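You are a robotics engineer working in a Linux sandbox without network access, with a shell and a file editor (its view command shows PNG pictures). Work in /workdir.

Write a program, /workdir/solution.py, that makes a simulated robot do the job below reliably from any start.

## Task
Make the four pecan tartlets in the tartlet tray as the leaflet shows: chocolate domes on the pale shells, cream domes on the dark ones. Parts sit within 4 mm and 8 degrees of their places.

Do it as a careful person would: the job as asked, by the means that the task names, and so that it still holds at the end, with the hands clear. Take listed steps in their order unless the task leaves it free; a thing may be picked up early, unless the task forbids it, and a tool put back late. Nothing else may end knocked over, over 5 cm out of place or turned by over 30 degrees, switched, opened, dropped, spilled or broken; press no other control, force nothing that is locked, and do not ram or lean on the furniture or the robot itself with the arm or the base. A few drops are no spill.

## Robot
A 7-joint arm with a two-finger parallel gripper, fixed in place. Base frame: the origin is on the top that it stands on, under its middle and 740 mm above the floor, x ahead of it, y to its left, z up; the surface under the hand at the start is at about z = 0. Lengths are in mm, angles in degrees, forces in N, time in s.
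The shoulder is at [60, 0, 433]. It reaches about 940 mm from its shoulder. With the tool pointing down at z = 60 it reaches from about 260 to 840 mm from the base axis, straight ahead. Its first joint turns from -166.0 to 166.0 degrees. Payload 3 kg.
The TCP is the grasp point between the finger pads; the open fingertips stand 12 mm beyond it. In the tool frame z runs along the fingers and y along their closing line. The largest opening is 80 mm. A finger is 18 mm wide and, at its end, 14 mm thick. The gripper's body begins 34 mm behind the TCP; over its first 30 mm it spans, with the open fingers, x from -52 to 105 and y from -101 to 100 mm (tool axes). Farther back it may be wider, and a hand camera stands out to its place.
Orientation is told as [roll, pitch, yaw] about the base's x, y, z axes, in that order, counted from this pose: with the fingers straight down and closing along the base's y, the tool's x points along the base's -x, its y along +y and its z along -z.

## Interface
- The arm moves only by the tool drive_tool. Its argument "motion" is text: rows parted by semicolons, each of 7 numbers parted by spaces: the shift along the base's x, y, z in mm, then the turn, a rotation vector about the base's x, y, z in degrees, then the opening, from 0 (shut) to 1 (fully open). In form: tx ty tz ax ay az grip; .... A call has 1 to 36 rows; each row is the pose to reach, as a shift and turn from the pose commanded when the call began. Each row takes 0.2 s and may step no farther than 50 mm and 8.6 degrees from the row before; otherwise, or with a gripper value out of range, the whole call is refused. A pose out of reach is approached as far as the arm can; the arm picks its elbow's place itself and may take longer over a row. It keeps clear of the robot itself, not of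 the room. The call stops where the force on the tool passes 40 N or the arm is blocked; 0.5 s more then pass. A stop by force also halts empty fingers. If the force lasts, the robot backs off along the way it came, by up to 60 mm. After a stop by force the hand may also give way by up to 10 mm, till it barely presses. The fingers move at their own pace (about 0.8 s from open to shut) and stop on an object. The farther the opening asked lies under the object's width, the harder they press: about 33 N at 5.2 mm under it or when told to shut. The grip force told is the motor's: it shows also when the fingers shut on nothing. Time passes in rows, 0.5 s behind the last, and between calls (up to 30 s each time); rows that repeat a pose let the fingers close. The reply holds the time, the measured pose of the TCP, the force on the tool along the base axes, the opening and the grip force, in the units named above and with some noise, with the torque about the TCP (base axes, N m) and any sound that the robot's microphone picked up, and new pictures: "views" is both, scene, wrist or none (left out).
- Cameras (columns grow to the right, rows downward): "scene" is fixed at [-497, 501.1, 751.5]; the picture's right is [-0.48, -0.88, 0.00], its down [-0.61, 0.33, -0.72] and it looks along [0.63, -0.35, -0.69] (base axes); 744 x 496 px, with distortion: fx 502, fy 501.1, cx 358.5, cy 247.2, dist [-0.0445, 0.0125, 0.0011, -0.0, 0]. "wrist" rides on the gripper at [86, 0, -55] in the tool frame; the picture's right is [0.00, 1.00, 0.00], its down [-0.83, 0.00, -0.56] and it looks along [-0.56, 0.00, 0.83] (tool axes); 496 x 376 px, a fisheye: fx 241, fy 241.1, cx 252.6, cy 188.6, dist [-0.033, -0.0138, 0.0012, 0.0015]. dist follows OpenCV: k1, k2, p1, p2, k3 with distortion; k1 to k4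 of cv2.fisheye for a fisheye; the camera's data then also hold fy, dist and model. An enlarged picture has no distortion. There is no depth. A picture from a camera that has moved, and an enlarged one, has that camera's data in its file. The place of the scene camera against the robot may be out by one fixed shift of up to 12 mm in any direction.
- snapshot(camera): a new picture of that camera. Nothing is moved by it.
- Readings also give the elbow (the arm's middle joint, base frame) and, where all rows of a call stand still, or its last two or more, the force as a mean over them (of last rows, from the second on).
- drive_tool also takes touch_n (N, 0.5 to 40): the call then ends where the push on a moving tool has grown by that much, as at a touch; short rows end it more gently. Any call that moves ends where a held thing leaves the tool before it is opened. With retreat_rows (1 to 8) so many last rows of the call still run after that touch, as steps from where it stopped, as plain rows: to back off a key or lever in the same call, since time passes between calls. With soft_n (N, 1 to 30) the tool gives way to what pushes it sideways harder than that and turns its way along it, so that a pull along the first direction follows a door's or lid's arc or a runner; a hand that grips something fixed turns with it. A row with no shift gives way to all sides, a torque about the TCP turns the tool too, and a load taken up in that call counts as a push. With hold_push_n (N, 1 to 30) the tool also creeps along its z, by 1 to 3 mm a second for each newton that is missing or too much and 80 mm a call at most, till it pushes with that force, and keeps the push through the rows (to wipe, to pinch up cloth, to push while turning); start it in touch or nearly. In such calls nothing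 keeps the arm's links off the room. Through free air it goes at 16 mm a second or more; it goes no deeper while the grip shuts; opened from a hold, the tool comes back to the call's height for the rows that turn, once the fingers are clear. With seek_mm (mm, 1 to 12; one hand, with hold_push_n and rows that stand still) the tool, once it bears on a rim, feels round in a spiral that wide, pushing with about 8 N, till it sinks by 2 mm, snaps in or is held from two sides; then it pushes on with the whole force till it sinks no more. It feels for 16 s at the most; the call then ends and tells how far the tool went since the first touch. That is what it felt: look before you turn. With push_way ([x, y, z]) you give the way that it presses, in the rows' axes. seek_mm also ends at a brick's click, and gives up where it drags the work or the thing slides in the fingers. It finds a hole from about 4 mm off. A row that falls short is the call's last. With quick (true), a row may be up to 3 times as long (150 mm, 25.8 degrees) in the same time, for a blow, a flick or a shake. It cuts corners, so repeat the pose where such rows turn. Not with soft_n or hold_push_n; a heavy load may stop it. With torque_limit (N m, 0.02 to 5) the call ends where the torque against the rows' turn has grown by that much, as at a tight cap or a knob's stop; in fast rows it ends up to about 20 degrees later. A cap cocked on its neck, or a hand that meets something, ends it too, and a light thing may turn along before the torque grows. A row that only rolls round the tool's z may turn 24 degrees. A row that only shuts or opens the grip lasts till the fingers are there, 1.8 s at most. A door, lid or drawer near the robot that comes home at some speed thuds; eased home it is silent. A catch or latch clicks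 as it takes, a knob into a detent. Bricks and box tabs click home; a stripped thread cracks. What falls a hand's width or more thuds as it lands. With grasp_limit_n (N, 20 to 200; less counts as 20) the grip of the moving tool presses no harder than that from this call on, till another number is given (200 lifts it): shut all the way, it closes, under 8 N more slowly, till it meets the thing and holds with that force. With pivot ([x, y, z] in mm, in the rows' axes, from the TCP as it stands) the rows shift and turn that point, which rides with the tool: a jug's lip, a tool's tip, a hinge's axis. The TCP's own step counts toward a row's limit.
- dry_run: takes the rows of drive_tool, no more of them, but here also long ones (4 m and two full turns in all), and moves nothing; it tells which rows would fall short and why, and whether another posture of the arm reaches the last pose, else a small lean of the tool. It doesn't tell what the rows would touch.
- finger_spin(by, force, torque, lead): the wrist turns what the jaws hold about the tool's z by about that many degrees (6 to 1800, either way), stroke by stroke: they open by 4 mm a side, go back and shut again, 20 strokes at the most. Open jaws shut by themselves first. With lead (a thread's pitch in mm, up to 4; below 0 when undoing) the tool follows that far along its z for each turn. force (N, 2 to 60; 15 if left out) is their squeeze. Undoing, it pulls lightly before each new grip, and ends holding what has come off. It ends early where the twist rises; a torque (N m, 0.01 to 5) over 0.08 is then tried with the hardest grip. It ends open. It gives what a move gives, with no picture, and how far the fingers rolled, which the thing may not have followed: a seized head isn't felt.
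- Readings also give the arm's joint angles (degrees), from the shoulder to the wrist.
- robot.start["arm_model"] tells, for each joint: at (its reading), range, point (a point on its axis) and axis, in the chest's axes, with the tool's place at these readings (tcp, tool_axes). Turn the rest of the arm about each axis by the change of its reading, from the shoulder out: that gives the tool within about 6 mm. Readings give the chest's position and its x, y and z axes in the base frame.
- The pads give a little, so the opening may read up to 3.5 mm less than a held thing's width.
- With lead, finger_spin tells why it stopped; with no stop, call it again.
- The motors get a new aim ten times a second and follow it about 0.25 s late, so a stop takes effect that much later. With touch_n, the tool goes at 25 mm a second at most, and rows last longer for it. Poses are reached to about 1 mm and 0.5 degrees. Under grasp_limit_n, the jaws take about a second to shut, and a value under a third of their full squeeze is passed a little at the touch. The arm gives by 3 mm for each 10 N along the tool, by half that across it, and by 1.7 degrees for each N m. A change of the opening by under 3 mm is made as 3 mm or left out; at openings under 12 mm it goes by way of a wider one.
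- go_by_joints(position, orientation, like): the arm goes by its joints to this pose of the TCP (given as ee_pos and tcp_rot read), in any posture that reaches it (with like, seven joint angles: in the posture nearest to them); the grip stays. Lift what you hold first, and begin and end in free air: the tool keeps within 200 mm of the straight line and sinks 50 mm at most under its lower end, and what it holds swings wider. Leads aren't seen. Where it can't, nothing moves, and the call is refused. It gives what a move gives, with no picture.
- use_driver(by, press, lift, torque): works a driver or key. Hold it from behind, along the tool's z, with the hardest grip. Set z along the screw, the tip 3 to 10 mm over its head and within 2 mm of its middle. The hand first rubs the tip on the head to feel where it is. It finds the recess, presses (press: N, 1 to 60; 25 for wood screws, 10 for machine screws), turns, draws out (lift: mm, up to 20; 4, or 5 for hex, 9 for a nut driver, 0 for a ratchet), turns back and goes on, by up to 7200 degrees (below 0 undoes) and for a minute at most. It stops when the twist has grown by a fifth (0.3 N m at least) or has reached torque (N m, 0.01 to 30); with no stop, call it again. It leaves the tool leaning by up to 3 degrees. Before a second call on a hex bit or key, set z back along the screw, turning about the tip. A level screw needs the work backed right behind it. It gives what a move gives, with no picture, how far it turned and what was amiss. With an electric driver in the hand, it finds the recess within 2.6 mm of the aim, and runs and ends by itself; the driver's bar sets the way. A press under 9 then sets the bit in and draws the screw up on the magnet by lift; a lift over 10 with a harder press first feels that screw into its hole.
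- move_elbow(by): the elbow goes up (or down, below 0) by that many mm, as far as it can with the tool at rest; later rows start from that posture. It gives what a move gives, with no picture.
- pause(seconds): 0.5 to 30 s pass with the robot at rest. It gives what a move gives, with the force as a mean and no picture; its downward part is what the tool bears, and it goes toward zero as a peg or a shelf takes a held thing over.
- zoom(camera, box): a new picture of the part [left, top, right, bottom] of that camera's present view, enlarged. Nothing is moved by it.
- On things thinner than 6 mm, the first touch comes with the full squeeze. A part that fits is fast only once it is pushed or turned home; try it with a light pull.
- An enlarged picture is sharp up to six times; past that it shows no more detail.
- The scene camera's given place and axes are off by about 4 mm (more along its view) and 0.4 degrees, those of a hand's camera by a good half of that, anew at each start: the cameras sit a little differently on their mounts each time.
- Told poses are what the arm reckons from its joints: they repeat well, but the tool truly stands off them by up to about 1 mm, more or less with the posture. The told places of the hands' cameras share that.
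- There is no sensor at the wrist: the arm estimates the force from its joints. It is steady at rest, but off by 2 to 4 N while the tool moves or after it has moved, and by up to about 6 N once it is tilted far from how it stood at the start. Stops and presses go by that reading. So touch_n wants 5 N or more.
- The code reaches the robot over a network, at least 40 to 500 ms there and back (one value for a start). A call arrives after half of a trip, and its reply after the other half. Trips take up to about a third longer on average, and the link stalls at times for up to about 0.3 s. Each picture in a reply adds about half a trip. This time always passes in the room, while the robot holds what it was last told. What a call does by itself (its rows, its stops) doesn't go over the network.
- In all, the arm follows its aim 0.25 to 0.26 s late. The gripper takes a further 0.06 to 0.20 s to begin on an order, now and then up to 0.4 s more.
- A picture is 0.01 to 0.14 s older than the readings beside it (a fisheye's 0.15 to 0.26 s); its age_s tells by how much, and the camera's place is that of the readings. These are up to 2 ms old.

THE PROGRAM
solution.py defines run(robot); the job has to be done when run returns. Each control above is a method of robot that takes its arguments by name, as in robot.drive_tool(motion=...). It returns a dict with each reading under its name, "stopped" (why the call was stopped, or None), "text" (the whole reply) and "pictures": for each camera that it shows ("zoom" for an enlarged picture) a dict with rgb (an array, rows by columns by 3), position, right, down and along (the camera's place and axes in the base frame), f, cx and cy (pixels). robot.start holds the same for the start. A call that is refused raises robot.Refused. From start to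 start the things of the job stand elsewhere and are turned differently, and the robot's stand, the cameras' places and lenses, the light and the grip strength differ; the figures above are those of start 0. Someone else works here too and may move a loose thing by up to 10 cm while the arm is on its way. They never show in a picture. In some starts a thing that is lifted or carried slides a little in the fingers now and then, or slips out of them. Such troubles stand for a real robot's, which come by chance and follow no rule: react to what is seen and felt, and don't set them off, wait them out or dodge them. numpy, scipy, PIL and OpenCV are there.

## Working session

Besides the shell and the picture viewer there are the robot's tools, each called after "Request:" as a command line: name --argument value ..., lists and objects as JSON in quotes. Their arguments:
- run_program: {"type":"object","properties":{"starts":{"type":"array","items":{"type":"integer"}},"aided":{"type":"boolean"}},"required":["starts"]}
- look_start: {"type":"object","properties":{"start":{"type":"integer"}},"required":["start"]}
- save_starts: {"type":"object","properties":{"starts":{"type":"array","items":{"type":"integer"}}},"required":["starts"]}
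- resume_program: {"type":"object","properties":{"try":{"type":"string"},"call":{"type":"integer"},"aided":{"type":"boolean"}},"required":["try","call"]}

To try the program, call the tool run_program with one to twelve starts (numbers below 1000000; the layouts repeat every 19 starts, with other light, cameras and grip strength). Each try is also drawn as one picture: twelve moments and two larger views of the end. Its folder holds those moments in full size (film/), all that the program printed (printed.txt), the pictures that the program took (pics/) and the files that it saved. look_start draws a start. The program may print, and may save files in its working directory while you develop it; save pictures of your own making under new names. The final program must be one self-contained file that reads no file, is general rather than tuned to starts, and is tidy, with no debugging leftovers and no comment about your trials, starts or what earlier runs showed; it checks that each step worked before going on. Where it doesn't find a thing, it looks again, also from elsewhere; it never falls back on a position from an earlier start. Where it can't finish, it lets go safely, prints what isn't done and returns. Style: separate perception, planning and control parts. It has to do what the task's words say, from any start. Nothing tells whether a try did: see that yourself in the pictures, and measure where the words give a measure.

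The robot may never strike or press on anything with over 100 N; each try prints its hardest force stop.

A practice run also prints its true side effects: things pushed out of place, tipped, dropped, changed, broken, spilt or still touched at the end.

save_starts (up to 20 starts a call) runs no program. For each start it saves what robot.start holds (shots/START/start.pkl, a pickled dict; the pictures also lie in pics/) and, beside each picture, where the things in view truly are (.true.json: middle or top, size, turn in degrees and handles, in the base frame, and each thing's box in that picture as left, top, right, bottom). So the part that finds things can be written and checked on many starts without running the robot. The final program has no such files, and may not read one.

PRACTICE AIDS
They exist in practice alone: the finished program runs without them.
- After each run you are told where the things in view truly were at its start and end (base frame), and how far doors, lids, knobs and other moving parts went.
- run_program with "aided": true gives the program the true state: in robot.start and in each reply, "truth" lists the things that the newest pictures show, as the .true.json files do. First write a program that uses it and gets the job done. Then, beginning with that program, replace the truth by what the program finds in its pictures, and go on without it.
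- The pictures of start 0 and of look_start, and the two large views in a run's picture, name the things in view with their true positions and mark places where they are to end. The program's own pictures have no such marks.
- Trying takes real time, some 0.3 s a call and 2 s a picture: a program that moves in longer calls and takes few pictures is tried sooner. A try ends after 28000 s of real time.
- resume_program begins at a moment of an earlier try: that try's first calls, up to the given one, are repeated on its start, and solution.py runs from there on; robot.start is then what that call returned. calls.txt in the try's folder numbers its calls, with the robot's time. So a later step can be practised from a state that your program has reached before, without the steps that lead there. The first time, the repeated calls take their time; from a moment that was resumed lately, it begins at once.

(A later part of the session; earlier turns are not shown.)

```bash
cd /workdir; cat dev/p1_see.py; cat dev/wrap.py
```

```text
# ----------------------------------------------------------------------------------------------
# Perception
# ----------------------------------------------------------------------------------------------

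def hand_blocks(tool, opening):
    """What the hand hides from its own camera."""
    blocks = [Box((-40, -110, -100), (27, 110, -30), tool)]
    for side in (-1, 1):
        inner = side * (opening / 2 - 1.5)
        blocks.append(Box((-11, inner, -8), (11, inner + side * 19, 13.5), tool))
        blocks.append(Box((-13, inner + side * 3, -40), (13, inner + side * 31, -5), tool))
    return blocks


class View:
    """A picture with its camera. The camera's frame has x to the right, y down and z along the view."""

    def __init__(self, picture, mount, blocks):
        self.told = Pose(picture["position"], np.transpose([picture[key] for key in ("right", "down", "along")]))
        self.camera = self.told @ mount
        self.blocks = list(blocks)
        self.play = 0.004  # how far the view may be off, as a share of the distance
        self.focal = np.array([picture["f"], picture.get("fy", picture["f"])], float)
        self.centre = np.array([picture["cx"], picture["cy"]], float)
        self.fisheye = picture["dist"] if picture.get("model") == "fisheye" else None
        self.size = np.array(picture["rgb"].shape[1::-1])
        red, green, blue = cv2.split(np.log(cv2.GaussianBlur(np.float32(picture["rgb"]), (0, 0), 0.7) + 8))
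        self.colours = cv2.merge([(red + green + blue) / 3, red - blue, green - (red + blue) / 2])

    def _bent(self, angle):
        return 1 + sum(k * angle ** (2 * n + 2) for n, k in enumerate(self.fisheye))

    def project(self, points, camera=None):
        local = (camera or self.camera).local(points)
        if self.fisheye is None:
            scale = 1 / np.maximum(local[..., 2], 1.0)
        else:
            off_axis = np.maximum(np.hypot(local[..., 0], local[..., 1]), 1e-6)
            angle = np.minimum(np.arctan2(off_axis, local[..., 2]), 1.5)
            scale = angle * self._bent(angle) / off_axis
        return local[..., :2] * scale[..., None] * self.focal + self.centre

    def on_plane(self, pixel, z):
        """Where the ray through a pixel meets the level z."""
        flat = (np.asarray(pixel, float) - self.centre) / self.focal
        if self.fisheye is not None:
            angle = bent = np.linalg.norm(flat)
            for _ in range(10):
                angle = bent / self._bent(angle)
            flat = unit(flat) * np.tan(min(angle, 1.5))
        ray = self.camera.R @ np.r_[flat, 1]
        return self.camera.p + ray * (z - self.camera.p[2]) / min(ray[2], -1e-3)

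    def sees(self, points):
        pixels = self.project(points)
        seen = np.all((pixels > 3) & (pixels < self.size - 4), axis=-1)
        seen &= angle_between(points - self.camera.p, self.camera.R[:, 2]) < 56
        for block in self.blocks:
            seen &= ~block.hides(self.camera.p, points)
        return seen

    def sample(self, pixels):
        """Colours at a two-dimensional array of pixel places."""
        return cv2.remap(self.colours, np.float32(pixels), None, cv2.INTER_LINEAR, borderMode=cv2.BORDER_REPLICATE)


class Edges:
    """The picture's edges that lie nearest to the outline of a shape at a pose."""

    STEPS = 24

    def __init__(self, view, shape, pose, span):
        points, tangents, out, weights = shape.outline(pose, view.camera.p)
        seen = view.sees(pose.apply(points))
        self.view, self.points, self.share = view, points[seen], seen.mean()
        self.count = int(seen.sum())
        if not self.count:
            return
        pixels = view.project(pose.apply(self.points))
        along = unit(view.project(pose.apply(self.points + 0.1 * unit(tangents[seen]))) - pixels)
        self.normals = along[:, ::-1] * [1, -1]
        outward = view.project(pose.apply(self.points + 0.1 * out[seen])) - pixels
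        self.normals *= np.sign(np.sum(self.normals * outward, axis=1))[:, None]
        self.pixels_per_mm = view.focal[0] / np.linalg.norm(pose.apply(self.points) - view.camera.p, axis=1)
        step = np.maximum(1.4 * span * self.pixels_per_mm / self.STEPS, 0.35)
        ticks = np.arange(-self.STEPS, self.STEPS + 1)
        lines = pixels[:, None] + (ticks * step[:, None])[..., None] * self.normals[:, None]
        profile = np.mean([view.sample(lines + side * (along * step[:, None])[:, None]) for side in (-3, 0, 3)], axis=0)
        fall = -ndimage.gaussian_filter1d(profile, 2.0, axis=1, order=1, mode="nearest") * 5.0
        score = np.einsum("ntc,nc->nt", fall, weights[seen])
        score = np.maximum(score, 0) + 0.25 * np.abs(fall[..., 0])
        best = np.clip(np.argmax(score * np.exp(-0.5 * (ticks / (0.7 * self.STEPS)) ** 2), axis=1), 1, 2 * self.STEPS - 1)
        before, peak, after = (score[np.arange(self.count), best + k] for k in (-1, 0, 1))
        fine = np.clip(0.5 * (before - after) / np.minimum(before - 2 * peak + after, -1e-6), -1, 1)
        self.found = pixels + ((ticks[best] + fine) * step)[:, None] * self.normals
        self.strength = np.clip((peak - 0.03) / 0.12, 0, 1)
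        self.blur = np.maximum(0.25, 0.5 / self.pixels_per_mm)

    def offsets(self, pose):
        """How far, in mm, the found edges lie outside the outline at this pose."""
        pixels = self.view.project(pose.apply(self.points))
        return np.sum((self.found - pixels) * self.normals, axis=1) / self.pixels_per_mm

    def equations(self, pose, bloom, span):
        """The offsets and how they change with the pose and the bloom, weighted so that stray edges count little."""
        offsets = self.offsets(pose)
        slopes = [(self.offsets(pose.nudged(step)) - offsets) / 0.01 for step in 0.01 * np.eye(6)]
        width = np.maximum(0.25 * span, 1.5 * self.blur)
        trust = np.sqrt(self.strength) / (1 + ((offsets - bloom) / width) ** 2) / np.hypot(self.blur, 0.1 * span) / 3
        return (offsets - bloom) * trust, np.stack([*slopes, -np.ones(self.count)], axis=1) * trust[:, None]

    def agreeing(self, pose, bloom):
        return (np.abs(self.offsets(pose) - bloom) < 0.3 + 2 * self.blur) & (self.strength > 0.2)


@dataclass
class Fit:
    pose: Pose
    support: float = 0.0  # share of the visible outline that was found in the pictures
    latest: float = 0.0   # the same for the last view that shows any of it
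    share: float = 0.0    # share of the outline that the best view shows

    @property
    def merit(self):
        return self.support * min(self.share + 0.3, 1)


def fit_pose(views, shape, guess, leeway, axes=np.eye(3), spans=(6, 6, 4, 4, 2.5, 2.5, 1.5, 1.5, 1.5)):
    """Fit a shape's outline to the views. Leeway tells how far it may be from the guess (shift and turn, in some axes).

    Each view may show the thing slightly askew (a shift) and bloomed (all edges too far out).
    """
    pose, flaws = guess, np.zeros((len(views), 4))
    slack = np.ravel([view.camera.distance(guess) * np.array([view.play] * 3 + [0.0015]) for view in views])
    firmness = block_diag(axes.T, axes.T, np.eye(len(slack))) / np.r_[leeway, slack][:, None]
    for span in spans:
        edges = {i: Edges(view, shape, pose.shifted(flaws[i, :3]), span) for i, view in enumerate(views)}
        edges = {i: found for i, found in edges.items() if found.count > 5}
        if not edges:
            return Fit(guess)
        for _ in range(2):
            rows, wanted = [firmness], [-firmness @ np.r_[guess.step_to(pose), flaws.ravel()]]
            for i, found in edges.items():
                offsets, slopes = found.equations(pose.shifted(flaws[i, :3]), flaws[i, 3], span)
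                rows.append(np.hstack([slopes[:, :6], np.kron(np.eye(len(views))[i], slopes[:, [0, 1, 2, 6]])]))
                wanted.append(-offsets)
            step = np.linalg.lstsq(np.vstack(rows), np.concatenate(wanted), rcond=None)[0]
            pose, flaws = pose.nudged(step[:6]), flaws + step[6:].reshape(-1, 4)
    agreeing = [found.agreeing(pose.shifted(flaws[i, :3]), flaws[i, 3]) for i, found in edges.items()]
    return Fit(pose, np.concatenate(agreeing).mean(), agreeing[-1].mean(), max(found.share for found in edges.values()))


ON_TABLE = np.array([30, 30, 0.05, 0.02, 0.02, 20])


def sweep(view, shape, guess, span):
    """The level shifts and turns of a shape at which its outline meets the most edges, each at another place."""
    ticks = np.arange(-span, span + 1, 2.0)
    shifts = np.stack(np.meshgrid(ticks, ticks, [0]), axis=-1).reshape(-1, 1, 3)
    found = []
    for yaw in (0,) if shape.round else range(0, 180, 15):
        pose = Pose(guess.p, turn("z", yaw) @ guess.R)
        points, _, out = shape.silhouette(pose.local(view.camera.p))
        inner, outer = (pose.apply(points + side * out) + shifts for side in (-2, 2))
        steps = view.sample(view.project(inner)) - view.sample(view.project(outer))
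        scores = np.clip(np.sum(steps * shape.edges(view.camera.p, outer), axis=-1), 0, 0.25).mean(axis=1)
        found += [(scores[index], pose.shifted(shifts[index, 0])) for index in np.argsort(-scores)[:12]]
    poses = []
    for _, pose in sorted(found, key=lambda entry: -entry[0]):
        if all(pose.distance(other) > 5 or pose.angle(other) > 20 for other in poses):
            poses.append(pose)
    return poses[:3]


def fit_part(views, shape, guess, shift, tilt):
    """Fit a part that should lie within about that shift and tilt of the guess, but may have moved or tipped more."""
    leeway = np.array([shift, shift, shift, tilt, tilt, 0.01 if shape.round else 15])
    best = fit_pose(views, shape, guess, leeway)
    if best.merit < 0.8:
        steps = [np.zeros(6), np.r_[-6 * UP, 0, 0, 0]] + [np.r_[0, 0, 0, way] for way in 18 * circle(4)]
        swept = sweep(views[-1], shape, guess, 10 + 2 * shift)
        starts = [start.nudged(step) for start in (guess, swept[0]) for step in steps] + swept[1:]
        other = max((fit_pose(views, shape, start, leeway) for start in starts[1:]), key=lambda fit: fit.merit)
        if other.merit > best.merit + 0.1:
            return other
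    return best


def fit_load(view, shape, guess, tool):
    """Fit a part between the pads, which let it slide and turn only a little."""
    middle = Pose(guess.apply(shape.height / 2 * UP), tool.R)

    def attempt(move):
        fit = fit_pose([view], shape, middle @ move @ middle.inverse() @ guess, np.array([1.5, 0.5, 1.5, 3, 4, 3]), tool.R)
        return fit if fit.pose.distance(guess) < 9 and fit.pose.angle(guess) < 22 else Fit(guess)

    held = attempt(Pose())
    if held.support > 0.9:
        return held
    moves = [Pose((x, 0, z)) for x, z in ((-4, 0), (4, 0), (0, 4), (-4, 4), (4, 4))]
    moves += [Pose().nudged(np.r_[0, 0, 0, way @ tool.R]) for way in 16 * circle(8)]
    other = max(map(attempt, moves), key=lambda fit: fit.support)
    return other if other.support > max(held.support + 0.15, 0.7) else held


def markings(view, shape, pose):
    """The fine light and shade within a part's outline, at fixed points of the part."""
    middle = shape.height / 2 * UP
    points = pose.apply(middle + np.linspace(0.15, 0.75, 7)[:, None, None] * (shape.points - middle))
    scale = view.focal[0] / view.camera.distance(pose)
    fine, broad = (cv2.GaussianBlur(view.colours[..., 0], (0, 0), blur * scale) for blur in (0.4, 1.2))
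    return cv2.remap(fine - broad, np.float32(view.project(points)), None, cv2.INTER_LINEAR).ravel()


def shows_smooth_side(views, pose):
    """Whether a pecan shows its smooth side instead of its grooves; None if no view is from over it."""
    grid = pose.apply(np.stack(np.meshgrid(np.arange(-9, 10), np.arange(-6, 6.1, 0.5), [8.0]), axis=-1)[:, :, 0])
    reliefs = [np.abs(np.diff(view.sample(view.project(grid))[..., 0].mean(axis=1))).sum() for view in views
               if angle_between(view.camera.p - pose.p, pose.R[:, 2]) < 45 and view.sees(grid).all()]
    return max(reliefs) < 0.55 if reliefs else None


def fit_pecan(views, shape, part, shift, tilt):
    """Fit a pecan that may lie on any of its long sides, and tell whether it is face down."""
    fit = fit_part(views, shape, part.rolled(180 * part.face_down), shift, tilt)
    if fit.merit < 0.7 or part.pose.tilt > 60:
        level = Part(PECAN, upright(part.middle - shape.height / 2 * UP, part.pose.yaw))
        others = [fit_part(views, shape, level.rolled(angle), shift, tilt) for angle in (0, 90, 180, 270)]
        fit = max([fit] + [other for other in others if other.merit > 0.8], key=lambda candidate: (
            candidate.merit + 0.05 * (candidate is fit) - abs((candidate.pose.tilt + 45) % 90 - 45) / 150))
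    face_down = fit.pose.tilt > 120
    fit.pose = Part(PECAN, fit.pose).rolled(180 * face_down)
    smooth = shows_smooth_side(views, fit.pose) if fit.latest > 0.5 else None
    return fit, face_down if smooth is None else smooth


def shape_against(kind, backdrops):
    """A kind's shape with the edges that it has before blocks of some colours, which it shades."""
    return kind.shape.against([(block, unit((np.subtract(kind.colour, colour) + [0.5, 0, 0]) * [0.5, 1, 2]))
                               for block, colour in backdrops])


def find_mount(views, tray):
    """The camera's true place against its told one: that for which the views agree on one level tray.

    None if they do not agree.
    """
    corners = rectangle(-TRAY_HALF[0], TRAY_HALF[0], -TRAY_HALF[1], TRAY_HALF[1], TRAY_TOP)
    fits = [fit_pose([view], TRAY, tray, np.array([8, 8, 8, 1, 1, 2]), spans=(9, 6, 4, 3, 2, 1.5)) for view in views]
    sightings = [(view.told, view.camera.local(fit.pose.apply(corners))) for view, fit in zip(views, fits)
                 if fit.support > 0.75 and fit.share > 0.5]
    if len(sightings) < 3:
        return None

    def misfits(guess):
        mount, places = Pose().nudged(guess[:6]), upright([*guess[6:8], 0], guess[8]).apply(corners)
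        errors = [(told @ mount).apply(points) - places for told, points in sightings]
        return np.r_[guess[:3] / 8, guess[3:6] / 0.6, np.ravel(errors)]

    best = least_squares(misfits, np.r_[np.zeros(6), tray.p[:2], tray.yaw])
    return Pose().nudged(best.x[:6]) if np.abs(best.fun[6:]).max() < 2 else None


def table_colour(views):
    """The colour of the table and the boards, which fill the brighter half of the views."""
    colours = np.concatenate([view.colours[20:240:4, 60:-60:4].reshape(-1, 3) for view in views])
    return np.median(colours[colours[:, 0] > np.percentile(colours[:, 0], 60)], axis=0)


def is_teal(colours, table):
    return (colours[..., 1] < table[1] - 0.17) & (colours[..., 2] > table[2] + 0.05)


class Plan:
    """A view redrawn as seen from straight above, for things at one level."""

    def __init__(self, view, z, centre, half, cell):
        ticks = np.arange(-half, half, cell)
        self.points = np.stack(np.meshgrid(centre[0] + ticks, centre[1] + ticks, [z]), axis=-1)[:, :, 0]
        self.colours = view.sample(view.project(self.points))
        coarse = np.uint8(view.sees(self.points[2::4, 2::4]))
        self.seen = cv2.resize(coarse, self.points.shape[:2], interpolation=cv2.INTER_NEAREST) > 0


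def find_leaflet(views, table):
    """The leaflet's pose, from its teal pictures; None if it is not in the views."""
    points, _, out, _ = LEAFLET.samples
    probes = np.concatenate([points[::2] - 7 * out[::2], points[::2] + 7 * out[::2]])
    signs = np.repeat([1.0, -1.0], len(probes) // 2)
    middles = [np.mean(panel, axis=0) for panel in LEAFLET_PANELS[:2]]
    slopes = [turn("xz", [LEAFLET_SLOPE, yaw]) for yaw in range(0, 360, 4)]
    guesses = []
    for view in views:
        mask = cv2.morphologyEx(np.uint8(is_teal(view.colours, table)), cv2.MORPH_CLOSE, np.ones((3, 3)))
        _, _, stats, centres = cv2.connectedComponentsWithStats(mask)
        for index in np.argsort(-stats[1:, cv2.CC_STAT_AREA])[:4] + 1:
            for middle in middles:
                spot = view.on_plane(centres[index], (slopes[0] @ middle)[2])
                guesses += [Pose(spot - R @ middle, R) for R in slopes]
    if not guesses:
        return None
    places = np.array([guess.apply(probes) for guess in guesses])
    scores = sum((is_teal(view.sample(view.project(places)), table) & view.sees(places)) @ signs for view in views)
    fits = [fit_pose(views, LEAFLET, guesses[index], ON_TABLE, spans=(14, 10, 7, 5, 4))
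            for index in np.argsort(-scores)[:3]]
    best = max(fits, key=lambda fit: fit.support)
    return best.pose if best.support > 0.35 else None


def find_tray(views, table):
    """The tray's pose, with the label telling which way round it lies; None if it is not in the views."""
    cell = 4
    plans = [Plan(view, TRAY_TOP, ARM_AXIS, 880, cell) for view in views]
    teal = sum(plan.seen & is_teal(plan.colours, table) for plan in plans)
    mask = np.uint8(teal > 0.5 * sum(plan.seen for plan in plans))
    contours, _ = cv2.findContours(cv2.morphologyEx(mask, cv2.MORPH_OPEN, np.ones((2, 2))),
                                   cv2.RETR_EXTERNAL, cv2.CHAIN_APPROX_SIMPLE)
    if not contours:
        return None
    centre, _, yaw = cv2.minAreaRect(max(contours, key=lambda contour: cv2.contourArea(cv2.convexHull(contour))))
    middle = np.r_[plans[0].points[0, 0, :2] + np.array(centre) * cell, 0]
    fits = [fit_pose(views, TRAY, upright(middle, yaw + quarter), ON_TABLE, spans=(16, 12, 8, 6, 4, 3))
            for quarter in (0, 90, 180, 270)]
    best = max(fits, key=lambda fit: fit.support)
    return upright([*best.pose.p[:2], 0], best.pose.yaw) if best.support > 0.6 and best.share > 0.6 else None


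@dataclass
class Spot:
    """A patch in one view that may be a part."""
    place: np.ndarray
    yaw: float
    misfits: np.ndarray  # for each kind
    weight: float


def find_spots(view, table, centre, half, known=()):
    """Patches of a part's size that are warmer or darker than what they lie on, apart from some known blocks."""
    cell = 2
    plan = Plan(view, 15.0, centre, half, cell)
    teal = is_teal(plan.colours, table)
    plain = np.where((plan.seen & ~teal)[..., None], plan.colours - table, 0)
    levels = np.array([60, 200, 200])
    ground = cv2.medianBlur(np.uint8(np.clip(plain[1::3, 1::3] * levels + 128, 0, 255)), 27)
    ground = (cv2.resize(np.float32(ground), plain.shape[:2]) - 128) / levels
    contrast = plain - ground
    darkness = np.maximum(-contrast[..., 0], 0)
    mask = (contrast[..., 1] > 0.12 + 0.25 * darkness) | (darkness - 6 * contrast[..., 2] > 0.75)
    mask = ndimage.binary_fill_holes(cv2.morphologyEx(np.uint8(mask), cv2.MORPH_CLOSE, np.ones((3, 3))))
    for block in known:
        mask[mask] = ~block.hides(view.camera.p, plan.points[mask])
    depth = cv2.distanceTransform(np.uint8(mask), cv2.DIST_L2, cv2.DIST_MASK_PRECISE) * cell
    smooth = cv2.GaussianBlur(depth, (0, 0), 2)
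    peaks = (smooth == ndimage.maximum_filter(smooth, 21)) & (depth > 6) & (depth < 36) & (ground[..., 0] > -0.45)
    spots, span = [], 28
    for row, column in np.argwhere(peaks[span:-span, span:-span]) + span:
        window = np.s_[row - span:row + span + 1, column - span:column + span + 1]
        offsets = (plan.points[window] - plan.points[row, column])[..., :2]
        away = np.linalg.norm(offsets, axis=-1)
        radius = depth[window][away < 5].max()
        ring = (away > radius + 12) & (away < radius + 19)
        if not plan.seen[window][away < radius + 4].all() or mask[window][ring].mean() > 0.45:
            continue
        colour = np.median(contrast[window][away < 0.75 * radius], axis=0)
        body = offsets[mask[window] & (away < max(radius + 3, 21))]
        long_way = np.linalg.eigh(np.cov(body.T))[1][:, 1]
        misfits = [np.sum((np.r_[colour - kind.colour, radius - kind.patch] / kind.spread) ** 2) for kind in KINDS]
        place = plan.points[row, column] + np.r_[body.mean(axis=0), 0]
        sight = view.camera.p - place
        if min(misfits) < 18:
            spots.append(Spot(place, np.degrees(np.arctan2(long_way[1], long_way[0])), np.array(misfits),
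                              (sight[2] / (sight @ sight)) ** 3))
    return spots


def find_parts(views, table, centre, half, known=()):
    """The parts in a square of the table on which the views agree."""
    groups = []
    spots = [spot for view in views for spot in find_spots(view, table, centre, half, known)]
    for spot in sorted(spots, key=lambda spot: -spot.weight):
        group = next((g for g in groups if np.linalg.norm(g[0].place - spot.place) < 22), None)
        if group is None:
            groups.append([spot])
        else:
            group.append(spot)
    parts = []
    for group in groups:
        weights = [spot.weight for spot in group]
        place = np.average([spot.place for spot in group], axis=0, weights=weights)
        misfits = np.average([spot.misfits for spot in group], axis=0, weights=weights)
        kind = KINDS[np.argmin(misfits)]
        witnesses = sum(view.sees(place + 40 * circle(8)).all() for view in views)
        if 2 * len(group) >= witnesses:
            foot = RAIL_TOP if kind is PECAN else BOARD_TOP / 2
            parts.append(Part(kind, upright([*place[:2], foot], group[0].yaw), doubtful=misfits.min() > 9))
    return parts




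# ---- dev logging ----
import pickle, time, traceback
_NAMES={'plain tartlet shell':PALE_SHELL,'cocoa tartlet shell':DARK_SHELL,'pecan filling disc':FILLING,'bourbon cream dome':CREAM_DOME,'chocolate dome':CHOCOLATE_DOME,'pecan half':PECAN}
LOG=[];LINES=[];STATE={}
np.set_printoptions(precision=1,suppress=True,linewidth=200)
def say(*a): LINES.append('[%d] '%STATE['r'].n+' '.join(str(x) for x in a))
def _P(p): return None if p is None else (p.p.copy(),p.R.copy())
def _B(B): return [(_P(b.pose),b.half) if isinstance(b,Box) else (b.centre,b.radius,b.top) for b in B]
class _R:
    def __init__(s,r): s.r=r;s.start=r.start;s.Refused=r.Refused;s.n=0;s.truth=None;s.clock=0
    def __getattr__(s,k):
        f=getattr(s.r,k)
        def g(**kw):
            s.n+=1
            if s.n>STATE.get('cap',1500): raise RuntimeError('call cap')
            try: r=f(**kw)
            except s.r.Refused as e:
                say('REFUSED',k,str(e)[:30],np.round(kw.get('position',0)),np.round(kw.get('like',0)));LOG.append(dict(t='refused',n=s.n,kw=kw,joints=STATE['job'].arm.joints));raise
            if r.get('truth'): s.truth=r['truth']
            s.clock=r.get('clock',s.clock)
            if r.get('stopped'): say('STOP',k,r['stopped'][:75],r.get('ee_pos'),r.get('wrist_force'),r.get('grip_force'))
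            extra=[l for l in r['text'].split('\n') if any(w in l for w in('sound','out of reach','heard','thud','crack'))]
            if extra: say('TEXT',' | '.join(extra)[:260])
            if k=='go_by_joints' and np.abs(np.subtract(r['joint angles'],kw['like']))[[1,3,4,5,6]].max()>14: say('LIKE',np.round(kw['like']),r['joint angles'])
            LOG.append(dict(t='call',n=s.n,k=k,kw=kw,r={a:b for a,b in r.items() if a not in('pictures','truth')}))
            return r
        return g
_view0=Eyes._view
def _view(self,picture,things):
    v=_view0(self,picture,things);point=None;r=STATE['r'];v.n=r.n;v.truth=r.truth;J=STATE['job'];L=J.mover.load
    LOG.append(dict(t='view',n=r.n,pic={k:x for k,x in picture.items() if k!='rgb'},mount=_P(self.mount),tool=_P(self.tool(v)),width=self.arm.width,point=point,blocks=_B(v.blocks),truth=r.truth,joints=self.arm.joints,table=J.scout.table,
        tray=_P(J.world.tray),leaflet=_P(J.world.leaflet),layers=dict(J.world.layers),loose=[(p.kind.name,_P(p.pose)) for p in J.world.loose],load=L and (L.part.kind.name,_P(L.pose)),
        stack=[f.name for f in traceback.extract_stack()[-6:-1]]))
    return v
Eyes._view=_view
_fit0=fit_part
_fl0=fit_load
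def fit_load(view,shape,guess,tool): return _note(_fl0(view,shape,guess,tool),'watch_load',[view],shape,guess,(),{})
def fit_part(views,shape,guess,*a,**kw):
    f=_fit0(views,shape,guess,*a,**kw);st=[x.name for x in traceback.extract_stack()]
    return f if st[-2]=='fit_load' else _note(f,st[-3] if st[-2]=='fit' else st[-4] if st[-2]=='fit_pecan' else st[-2],views,shape,guess,a,kw)
def _note(f,who,views,shape,guess,a,kw):
    kind=[k for k in KINDS if k.shape.points is shape.points][0]
    mid=f.pose.apply(shape.height/2*UP);T=[t for t in views[-1].truth or [] if _NAMES.get(t['name']) is kind]
    t=min(T,key=lambda t:np.linalg.norm(t['centre']-mid),default=None)
    if t and np.linalg.norm(t['centre']-mid)>25: t=None
    W=STATE['job'].world;x=()
    if who=='inspect':
        w=W.well_at(mid) or (0,0);x=('off',W.tray.local(mid)-[*w,kind.seat+shape.height/2],'yaw %.1f'%((f.pose.yaw-W.tray.yaw+90)%180-90) if not shape.round else '',kind.name,w)
    say(who,len(views),'sup %.2f/%.2f'%(f.support,f.latest),'at',f.pose.p,'tilt %.1f'%f.pose.tilt,'d %.1f/%.1f'%(guess.distance(f.pose),guess.angle(f.pose)),*(('err',mid-t['centre'],'T',t.get('tilt'),'dyaw %.1f'%((f.pose.yaw-t['yaw']+90)%180-90) if not shape.round else '') if t else ()),*x,'F%.1f'%STATE['job'].arm.squeeze if who=='watch_load' else '')
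    LOG.append(dict(t='fit',who=who,views=[v.n for v in views],guess=_P(guess),pose=_P(f.pose),support=f.support,latest=f.latest,truth=t,kind=[kind.name],edge=shape.edge,backs=[(_B([b])[0],e) for b,e in shape.backdrops],args=(a,kw)))
    return f
_fp0=fit_pose
def fit_pose(views,shape,guess,*a,**kw):
    f=_fp0(views,shape,guess,*a,**kw)
    if shape is TRAY and traceback.extract_stack()[-2].name=='check_tray': say('tray sup %.2f share %.2f'%(f.support,f.share),f.pose.p,'%.1f'%f.pose.yaw)
    return f
def _after(cls,name,fn):
    f0=getattr(cls,name)
    def f(self,*a,**kw):
        r=f0(self,*a,**kw);fn(self,r,*a);return r
    f.__name__=name;setattr(cls,name,f)
def _g(s,r,w):
    o=[];
    for e in LOG[::-1]:
        if e['t']!='call' or e['k']!='drive_tool' or e['kw']['motion'].count(';')!=1: break
        ask=float(e['kw']['motion'].split()[-1])*80
        if ask<w+1: o.append('%.1f>%.1f/%.1f'%(ask,e['r']['gripper_width'],e['r']['grip_force']))
    say('GRIP',r,*o[::-1])
_after(Arm,'grip',_g)
_after(Planner,'grasps',lambda s,r,q,part,*a: say('== grasps',part.kind.name,np.round(part.pose.p),len(r),*((np.int32(r[0].joints),'lean %.0f'%angle_between(r[0].hold.R[:,2],-UP),'w',r[0].width,'cost %.1f'%r[0].cost) if r else ())))
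_after(Planner,'seatings',lambda s,r,q,seat,*a: traceback.extract_stack()[-4].name=='carry' and say('seatings',seat.p,len(r),*((np.int32(r[0].joints),'cost %.1f'%r[0].cost) if r else ())))
_after(Planner,'route',lambda s,r,a,b,*x: r is None and say('NO ROUTE',np.round(a),np.round(b)))
_after(Scout,'calibrate',lambda s,r: say('MOUNT',np.round(Pose().step_to(s.eyes.mount),2).tolist()))
_after(Scout,'first_survey',lambda s,r: say('SURVEY tray',s.world.tray.p,'%.1f'%s.world.tray.yaw,'mount',s.eyes.mount.p,'loose',len(s.world.loose)))
_print=print
def print(*a): say('PRINT',*a)
def _verdict():
    TT=[e['truth'] for e in LOG if e['t']=='view' and e['truth']][::-1]
    if not TT: return ''
    t=next(t for T in TT for t in T if t['name']=='tartlet tray');F=upright([*t['centre'][:2],0],t['yaw']);o=[]
    for L in range(4):
        x=[]
        for w in WELLS:
            k=RECIPE[w][L];c=F.apply([*w,k.seat+k.shape.height/2])
            t=next((t for T in TT for t in T if _NAMES.get(t['name']) is k and np.linalg.norm(t['centre']-c)<20),None)
            x.append('-' if t is None else '%.1f'%np.linalg.norm(t['centre']-c)+('t%d'%t['tilt'] if (t.get('tilt') or 0)>1 else '')+('y%d'%abs((t['yaw']-F.yaw+90)%180-90) if k is PECAN else ''))
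        o.append(' '.join(x))
    return 'TRUE '+' | '.join(o)
def run(robot):
    t0=time.time();r=STATE['r']=_R(robot);job=STATE['job']=Job(r)
    try: job.work()
    except Exception: _print(traceback.format_exc()[-900:])
    finally:
        open('log.txt','w').write('\n'.join(LINES)+'\n');pickle.dump(LOG,open('log.pkl','wb'))
        try: _print(_verdict())
        except Exception as e: _print('no verdict',repr(e)[:80])
        _print('calls',r.n,'real %.0f cpu %.0f'%(time.time()-t0,time.process_time()),'layers',list(job.world.layers.values()),'troubles',sum('PRINT' in l for l in LINES))
```

```bash
cd /workdir/dev; cat b_draw.py; cat mkresume.py; cat ed.py; ls; ls ../runs | tail -30
```

```text
STATE['cap']=420
def _work(self):
    _restore(self);S,H,W=self.scout,self.handler,self.world
    TT=lambda:[(np.round(t['centre']),t['yaw']) for t in STATE['r'].truth or [] if t['name']=='tartlet tray']
    for way in([60,0,0],[-30,20,0]):
        W.tray_home=W.tray.p+way
        say('PRINT before',W.tray.p,W.tray.yaw,TT());self.attempt(H.draw_tray_back);say('PRINT after',W.tray.p,W.tray.yaw,TT())
    self.build();self.audit();self.attempt(self.leave)
Job.work=_work
"""mkresume.py run call body.py -> dev/x_res.py: the known state at that call, and a body that goes on from there"""
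from lib import *
R=Run(sys.argv[1]);N=int(sys.argv[2]);n=max(m for m in R.V if m<=N);e=R.V[n];nx=R.V[min(m for m in R.V if m>N+1)]
first=next(v for v in R.V.values() if len(v['loose'])>10);T=alltruth([{'truth':v['truth'] or []} for v in list(R.V.values())[:8]])
vac=[(t['centre'][0],t['centre'][1],0 if t['centre'][2]<NAMES[t['name']].shape.height/2+2 else 6) for t in T if t['name'] in NAMES and t['name']!='pecan half' and (t.get('tilt') or 0)<1]
L=lambda p:'Pose(%s,%s)'%(p[0].tolist(),p[1].tolist())
s='\n\ndef _restore(J):\n    W=J.world;K={k.name:k for k in KINDS}\n'
s+='    W.leaflet=%s;W.tray=%s;W.tray_home=W.tray.p;J.eyes.mount=%s;J.scout.table=np.array(%s)\n'%(L(nx['leaflet']),L(nx['tray']),L(nx['mount']),nx['table'].tolist())
s+='    W.loose=[%s];W.note_rail();W.sightings=[p.middle for p in W.loose]\n'%','.join('Part(K[%r],%s)'%(k,L(p)) for k,p in first['loose'])
s+='    W.loose=[%s];W.layers=%r\n'%(','.join('Part(K[%r],%s)'%(k,L(p)) for k,p in nx['loose']),nx['layers'])
s+='    W.vacated=[Pose(p) for p in %r]\n'%[list(map(float,v)) for v in vac]
st=pickle.load(open(sorted(glob.glob('/workdir/shots/*/start.pkl'))[0],'rb'));J=lambda x:json.dumps(x,default=lambda a:a.tolist())
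s+='_K0=Kinematics.__init__\ndef _K1(s,start): _K0(s,start if "arm_model" in start else %s)\nKinematics.__init__=_K1\n'%J({k:st[k] for k in('arm_model','chest position','chest axes')})
open('/workdir/dev/x_res.py','w').write(s+open(sys.argv[3]).read());print(nx['layers'],[k for k,p in nx['loose']],len(vac))
import re
def sub(f,a,b,cnt=1):
    s=open('/workdir/dev/'+f).read()
    assert s.count(a)>=1,(f,a[:60])
    assert cnt!=1 or s.count(a)==1,(f,'many',a[:60])
    open('/workdir/dev/'+f,'w').write(s.replace(a,b))
def between(f,a,z,b):
    s=open('/workdir/dev/'+f).read();i=s.index(a);j=s.index(z,i+1)
    open('/workdir/dev/'+f,'w').write(s[:i]+b+s[j:])
P0,P1,P2,P3='p0_head.py','p1_see.py','p2_plan.py','p3_job.py'
b_draw.py
b_roll.py
base.py
build.sh
cam.py
ed.py
kin0.py
kinpart.py
lib.py
mkresume.py
mont.py
old
p0_head.py
p1_see.py
p2_plan.py
p3_job.py
plate.py
shapefit.py
sheet.py
show.py
t.py
t_back.py
t_blob.py
t_blob2.py
t_choc.py
t_fit.py
t_grasp.py
t_handeye.py
t_moved.py
t_pec.py
t_pf.py
t_ph.py
t_plate.py
t_re.py
t_ref.py
t_ref2.py
t_ridge.py
t_roll.py
t_same.py
t_seat.py
t_seat2.py
t_share.py
t_slips.py
t_spot.py
t_survey.py
t_tip.py
t_tray.py
tr.py
tr.sh
wrap.py
x_chaos.py
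x_grip.py
x_grip2.py
x_grip3.py
x_grip4.py
x_len.py
x_ref.py
x_res.py
x_tip.py
028_start0
029_start10
029_start11
029_start12
029_start13
029_start14
029_start16
029_start17
029_start18
030_start16
031_start14
031_start16
031_start17
031_start20
031_start5
031_start7
032_start10
032_start13
032_start4
032_start6
033_start0
033_start4
034_start0
034_start4
035_start0
035_start4
036_start7
037_start7
038_start7
039_start7
```

```bash
cd /workdir/dev; cat t_seat2.py; cat lib.py; cat tr.sh; grep -n "tray" ../runs/031_start20/log.txt | head -20; head -40 ../runs/031_start20/calls.txt | cut -c1-150
```

```text
from lib import *
rows=[]
for d in sorted(glob.glob('/workdir/runs/02[3-9]_*/log.pkl')+glob.glob('/workdir/runs/031_*/log.pkl')):
    log=pickle.load(open(d,'rb'));V=[e for e in log if e['t']=='view' and e.get('tray') is not None and e.get('leaflet') is not None]
    if V: rows.append((int(d.split('start')[1].split('/')[0])%19,V[0]))
start=pickle.load(open(glob.glob('/workdir/shots/*/start.pkl')[0],'rb'));K=Kinematics(start);PL=Planner(K);q0=np.array(start['joint angles'])
def bad(W):
    o=[]
    for w in WELLS:
        for L,k in enumerate(RECIPE[w]):
            W.layers={x:L for x in WELLS};seat=W.seat(w,L)
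            if not PL.can_seat(q0,seat,k,W.obstacles(work_at=seat.p)): o.append((L,np.int32(seat.p[:2]).tolist()))
    return o
rng=np.random.default_rng(0);D=dict(rows)
W=World();e=D[1];W.leaflet=UP_(e['leaflet']);W.tray=upright([256,59,0],UP_(e['tray']).yaw);print('seen case',bad(W))
tot=n=0
for s,e in sorted(D.items()):
    T=UP_(e['tray']);res=[]
    for a in range(0,360,45):
        W=World();W.leaflet=UP_(e['leaflet']);W.tray=T.shifted(turn('z',a)[:,0]*80)
        pts=W.tray.apply([(x,y,5) for x in np.linspace(-90,90,5) for y in np.linspace(-101,101,5)])
        if np.linalg.norm(W.tray.p)<250 or min(b.distance(pts).min() for b in [STAND[1]]+leaflet_blocks(W.leaflet))<5: continue
        b=bad(W);tot+=1;n+=bool(b);res.append('%d:%s'%(a,''.join(str(x[0]) for x in b) or 'ok'))
    print(s,np.int32(T.p[:2]),*res,flush=True)
print(n,tot)
import sys,glob,os,pickle,json,time
_src=''.join(open(f).read() for f in sorted(glob.glob('/workdir/dev/p[0-3]_*.py')))
exec(compile(_src,'sol','exec'),globals())
NAMES={'plain tartlet shell':PALE_SHELL,'cocoa tartlet shell':DARK_SHELL,'pecan filling disc':FILLING,'bourbon cream dome':CREAM_DOME,'chocolate dome':CHOCOLATE_DOME,'pecan half':PECAN}
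np.set_printoptions(precision=1,suppress=True,linewidth=200)
def toolpose(r): return Pose(r['ee_pos'],turn('xyz',r['tcp_rot'])@TOOL_DOWN)
def alltruth(replies):
    T=[]
    for r in replies:
        for t in r.get('truth',[]):
            if not any(a['name']==t['name'] and np.linalg.norm(np.subtract(a['centre'],t['centre']))<5 for a in T): T.append(t)
    return T
def UP_(t): return None if t is None else Pose(*t)
class Run:
    def __init__(s,d):
        s.d=sorted(glob.glob('/workdir/runs/'+d+'*'))[0] if not os.path.isdir(d) else d
        s.log=pickle.load(open(s.d+'/log.pkl','rb'));s.V={e['n']:e for e in s.log if e['t']=='view'};s.fits=[e for e in s.log if e['t']=='fit']
    def rgb(s,n): return cv2.imread(sorted([f for f in glob.glob(s.d+'/pics/*.png') if '/000_' not in f],key=lambda f:int(os.path.basename(f).split('_')[0]))[list(s.V).index(n)-len(s.V)])[...,::-1]
    def world(s,n):
        e=s.V[n];w=World();w.tray=UP_(e['tray']);w.leaflet=UP_(e['leaflet']);w.layers=dict(zip(RECIPE,e['layers'].values()));K={k.name:k for k in KINDS}
        w.loose=[Part(K[k],UP_(p)) for k,p in e['loose']];return w
    def view(s,n):
        e=s.V[n];w=s.world(n);rgb=s.rgb(n)
        v=View(dict(e['pic'],rgb=rgb),UP_(e['mount']),hand_blocks(UP_(e['tool']),e['width'])+w.blocks()+(w.low_things(e['point'],2) if e['point'] is not None else []))
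        if 'blocks' in e: v.blocks=[Box(-b[1],b[1],UP_(b[0])) if len(b)==2 else Column(*b) for b in e['blocks']]
        v.rgb=rgb;v.n=n;v.tool=UP_(e['tool']);v.e=e;return v
def overlay(v,shape,pose,span=1.5,size=330,label=''):
    k=size/v.rgb.shape[1];im=cv2.resize(v.rgb,None,fx=k,fy=k,interpolation=cv2.INTER_AREA if k<1 else cv2.INTER_CUBIC).copy()
    e=Edges(v,shape,pose,span)
    if e.count:
        ok=(np.abs(e.offsets(pose))<0.3+2*e.blur)&(e.strength>0.2)
        for p,f,o in zip(v.project(pose.apply(e.points)),e.found,ok):
            cv2.circle(im,tuple(np.int32((p+.5)*k*8)),7,(0,255,0) if o else (255,0,255),-1,cv2.LINE_AA,3)
    cv2.putText(im,'%d %s'%(v.n,label),(3,13),0,0.42,(255,0,0),1)
    out=np.zeros((size,size,3),np.uint8);out[:im.shape[0],:im.shape[1]]=im[:size,:size];return out
def sheet(ims,cols=4,out='/tmp/a.png'):
    ims=list(ims);ims+=[0*ims[0]]*(-len(ims)%cols)
    cv2.imwrite(out,np.vstack([np.hstack(ims[i:i+cols]) for i in range(0,len(ims),cols)])[...,::-1])

def shape_of(R,f):
    k={k.name:k for k in KINDS}[f['kind'][0]]
    if f['who']=='watch_load': return k.shape
    return shape_against(k,R.world(f['views'][-1]).backdrops(UP_(f['guess']).apply(k.shape.height/2*UP)))
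#!/bin/bash
# troubles of runs, repeated lines folded
for d in /workdir/runs/$1*; do echo "## $(basename $d)"; grep -E "PRINT|STOP|NO ROUTE|LIKE|TEXT" $d/log.txt | grep -vE "drive_tool stopped in row [12]: the held thing left.* [1-9][0-9]*\.[0-9]$" | sed -E 's/the commanded pose is now.*(\[[^]]*\] \[[^]]*\] [0-9.]+)$/\1/' | cut -c1-${2:-140} | awk '{k=$0; sub(/^\[[0-9]+\] /,"",k); if(k==p){n++} else {if(n)printf " (+%d)",n; if(NR>1)printf "\n"; printf "%s",$0; n=0}; p=k} END{if(n)printf " (+%d)",n; printf "\n"}' | head -${3:-14}; done
1:[20] SURVEY tray [326.5   3.7   0. ] -130.2 mount [0. 0. 0.] loose 16
2:[36] tray sup 1.00 share 0.98 [327.8   3.5  -0.1] -130.3
13:[65] tray sup 1.00 share 0.44 [328.1   3.2  -0.1] -130.3
14:[73] tray sup 1.00 share 0.73 [328.2   3.2  -0.4] -130.3
24:[104] tray sup 0.98 share 0.38 [328.2   3.7   0.2] -130.3
25:[112] tray sup 1.00 share 0.61 [327.9   3.7  -0.5] -130.3
35:[137] tray sup 0.90 share 0.35 [328.4   3.6  -0.4] -130.3
36:[145] tray sup 1.00 share 0.57 [328.4   3.5   0.3] -130.3
47:[167] tray sup 1.00 share 0.14 [328.4   3.8  -0.3] -130.4
48:[175] tray sup 1.00 share 0.30 [328.5   4.    0.2] -130.3
59:[205] tray sup 1.00 share 0.24 [327.8   3.3  -0.1] -130.4
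60:[213] tray sup 1.00 share 0.48 [328.3   2.9  -0.4] -130.3
71:[239] tray sup 1.00 share 0.11 [327.6   3.7   0.1] -130.4
72:[247] tray sup 1.00 share 0.44 [327.9   3.9  -0.8] -130.4
83:[271] tray sup 0.99 share 0.24 [329.2   3.6   0.1] -130.4
84:[279] tray sup 1.00 share 0.26 [328.5   3.5   0.2] -130.3
94:[311] tray sup 0.71 share 0.06 [328.4   3.3   0.3] -130.4
95:[319] tray sup 1.00 share 0.38 [328.1   3.9   0.5] -130.3
108:[345] tray sup 1.00 share 0.21 [328.4   3.7  -0.5] -130.3
109:[354] tray sup 1.00 share 0.61 [328.    3.3  -0.3] -130.3
1 1.6 s drive_tool
2 4.3 s go_by_joints
3 6.2 s go_by_joints
4 7.3 s pause
5 7.5 s snapshot
6 9.6 s go_by_joints
7 10.7 s pause
8 10.8 s snapshot
9 13.0 s go_by_joints
10 14.2 s pause
11 14.3 s snapshot
12 16.4 s go_by_joints
13 17.6 s pause
14 17.7 s snapshot
15 20.0 s go_by_joints
16 21.1 s pause
17 21.2 s snapshot
18 23.4 s go_by_joints
19 24.6 s pause
20 24.7 s snapshot
21 33.5 s go_by_joints
22 34.6 s pause
23 34.8 s snapshot
24 37.7 s go_by_joints
25 39.1 s go_by_joints
26 40.2 s pause
27 40.3 s snapshot
28 45.3 s go_by_joints
29 46.4 s pause
30 46.5 s snapshot
31 49.1 s go_by_joints
32 51.4 s go_by_joints
33 52.5 s go_by_joints
34 53.6 s pause
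35 53.8 s snapshot
36 54.1 s snapshot
37 57.0 s go_by_joints
38 59.1 s go_by_joints
39 60.3 s pause
40 60.4 s snapshot
```

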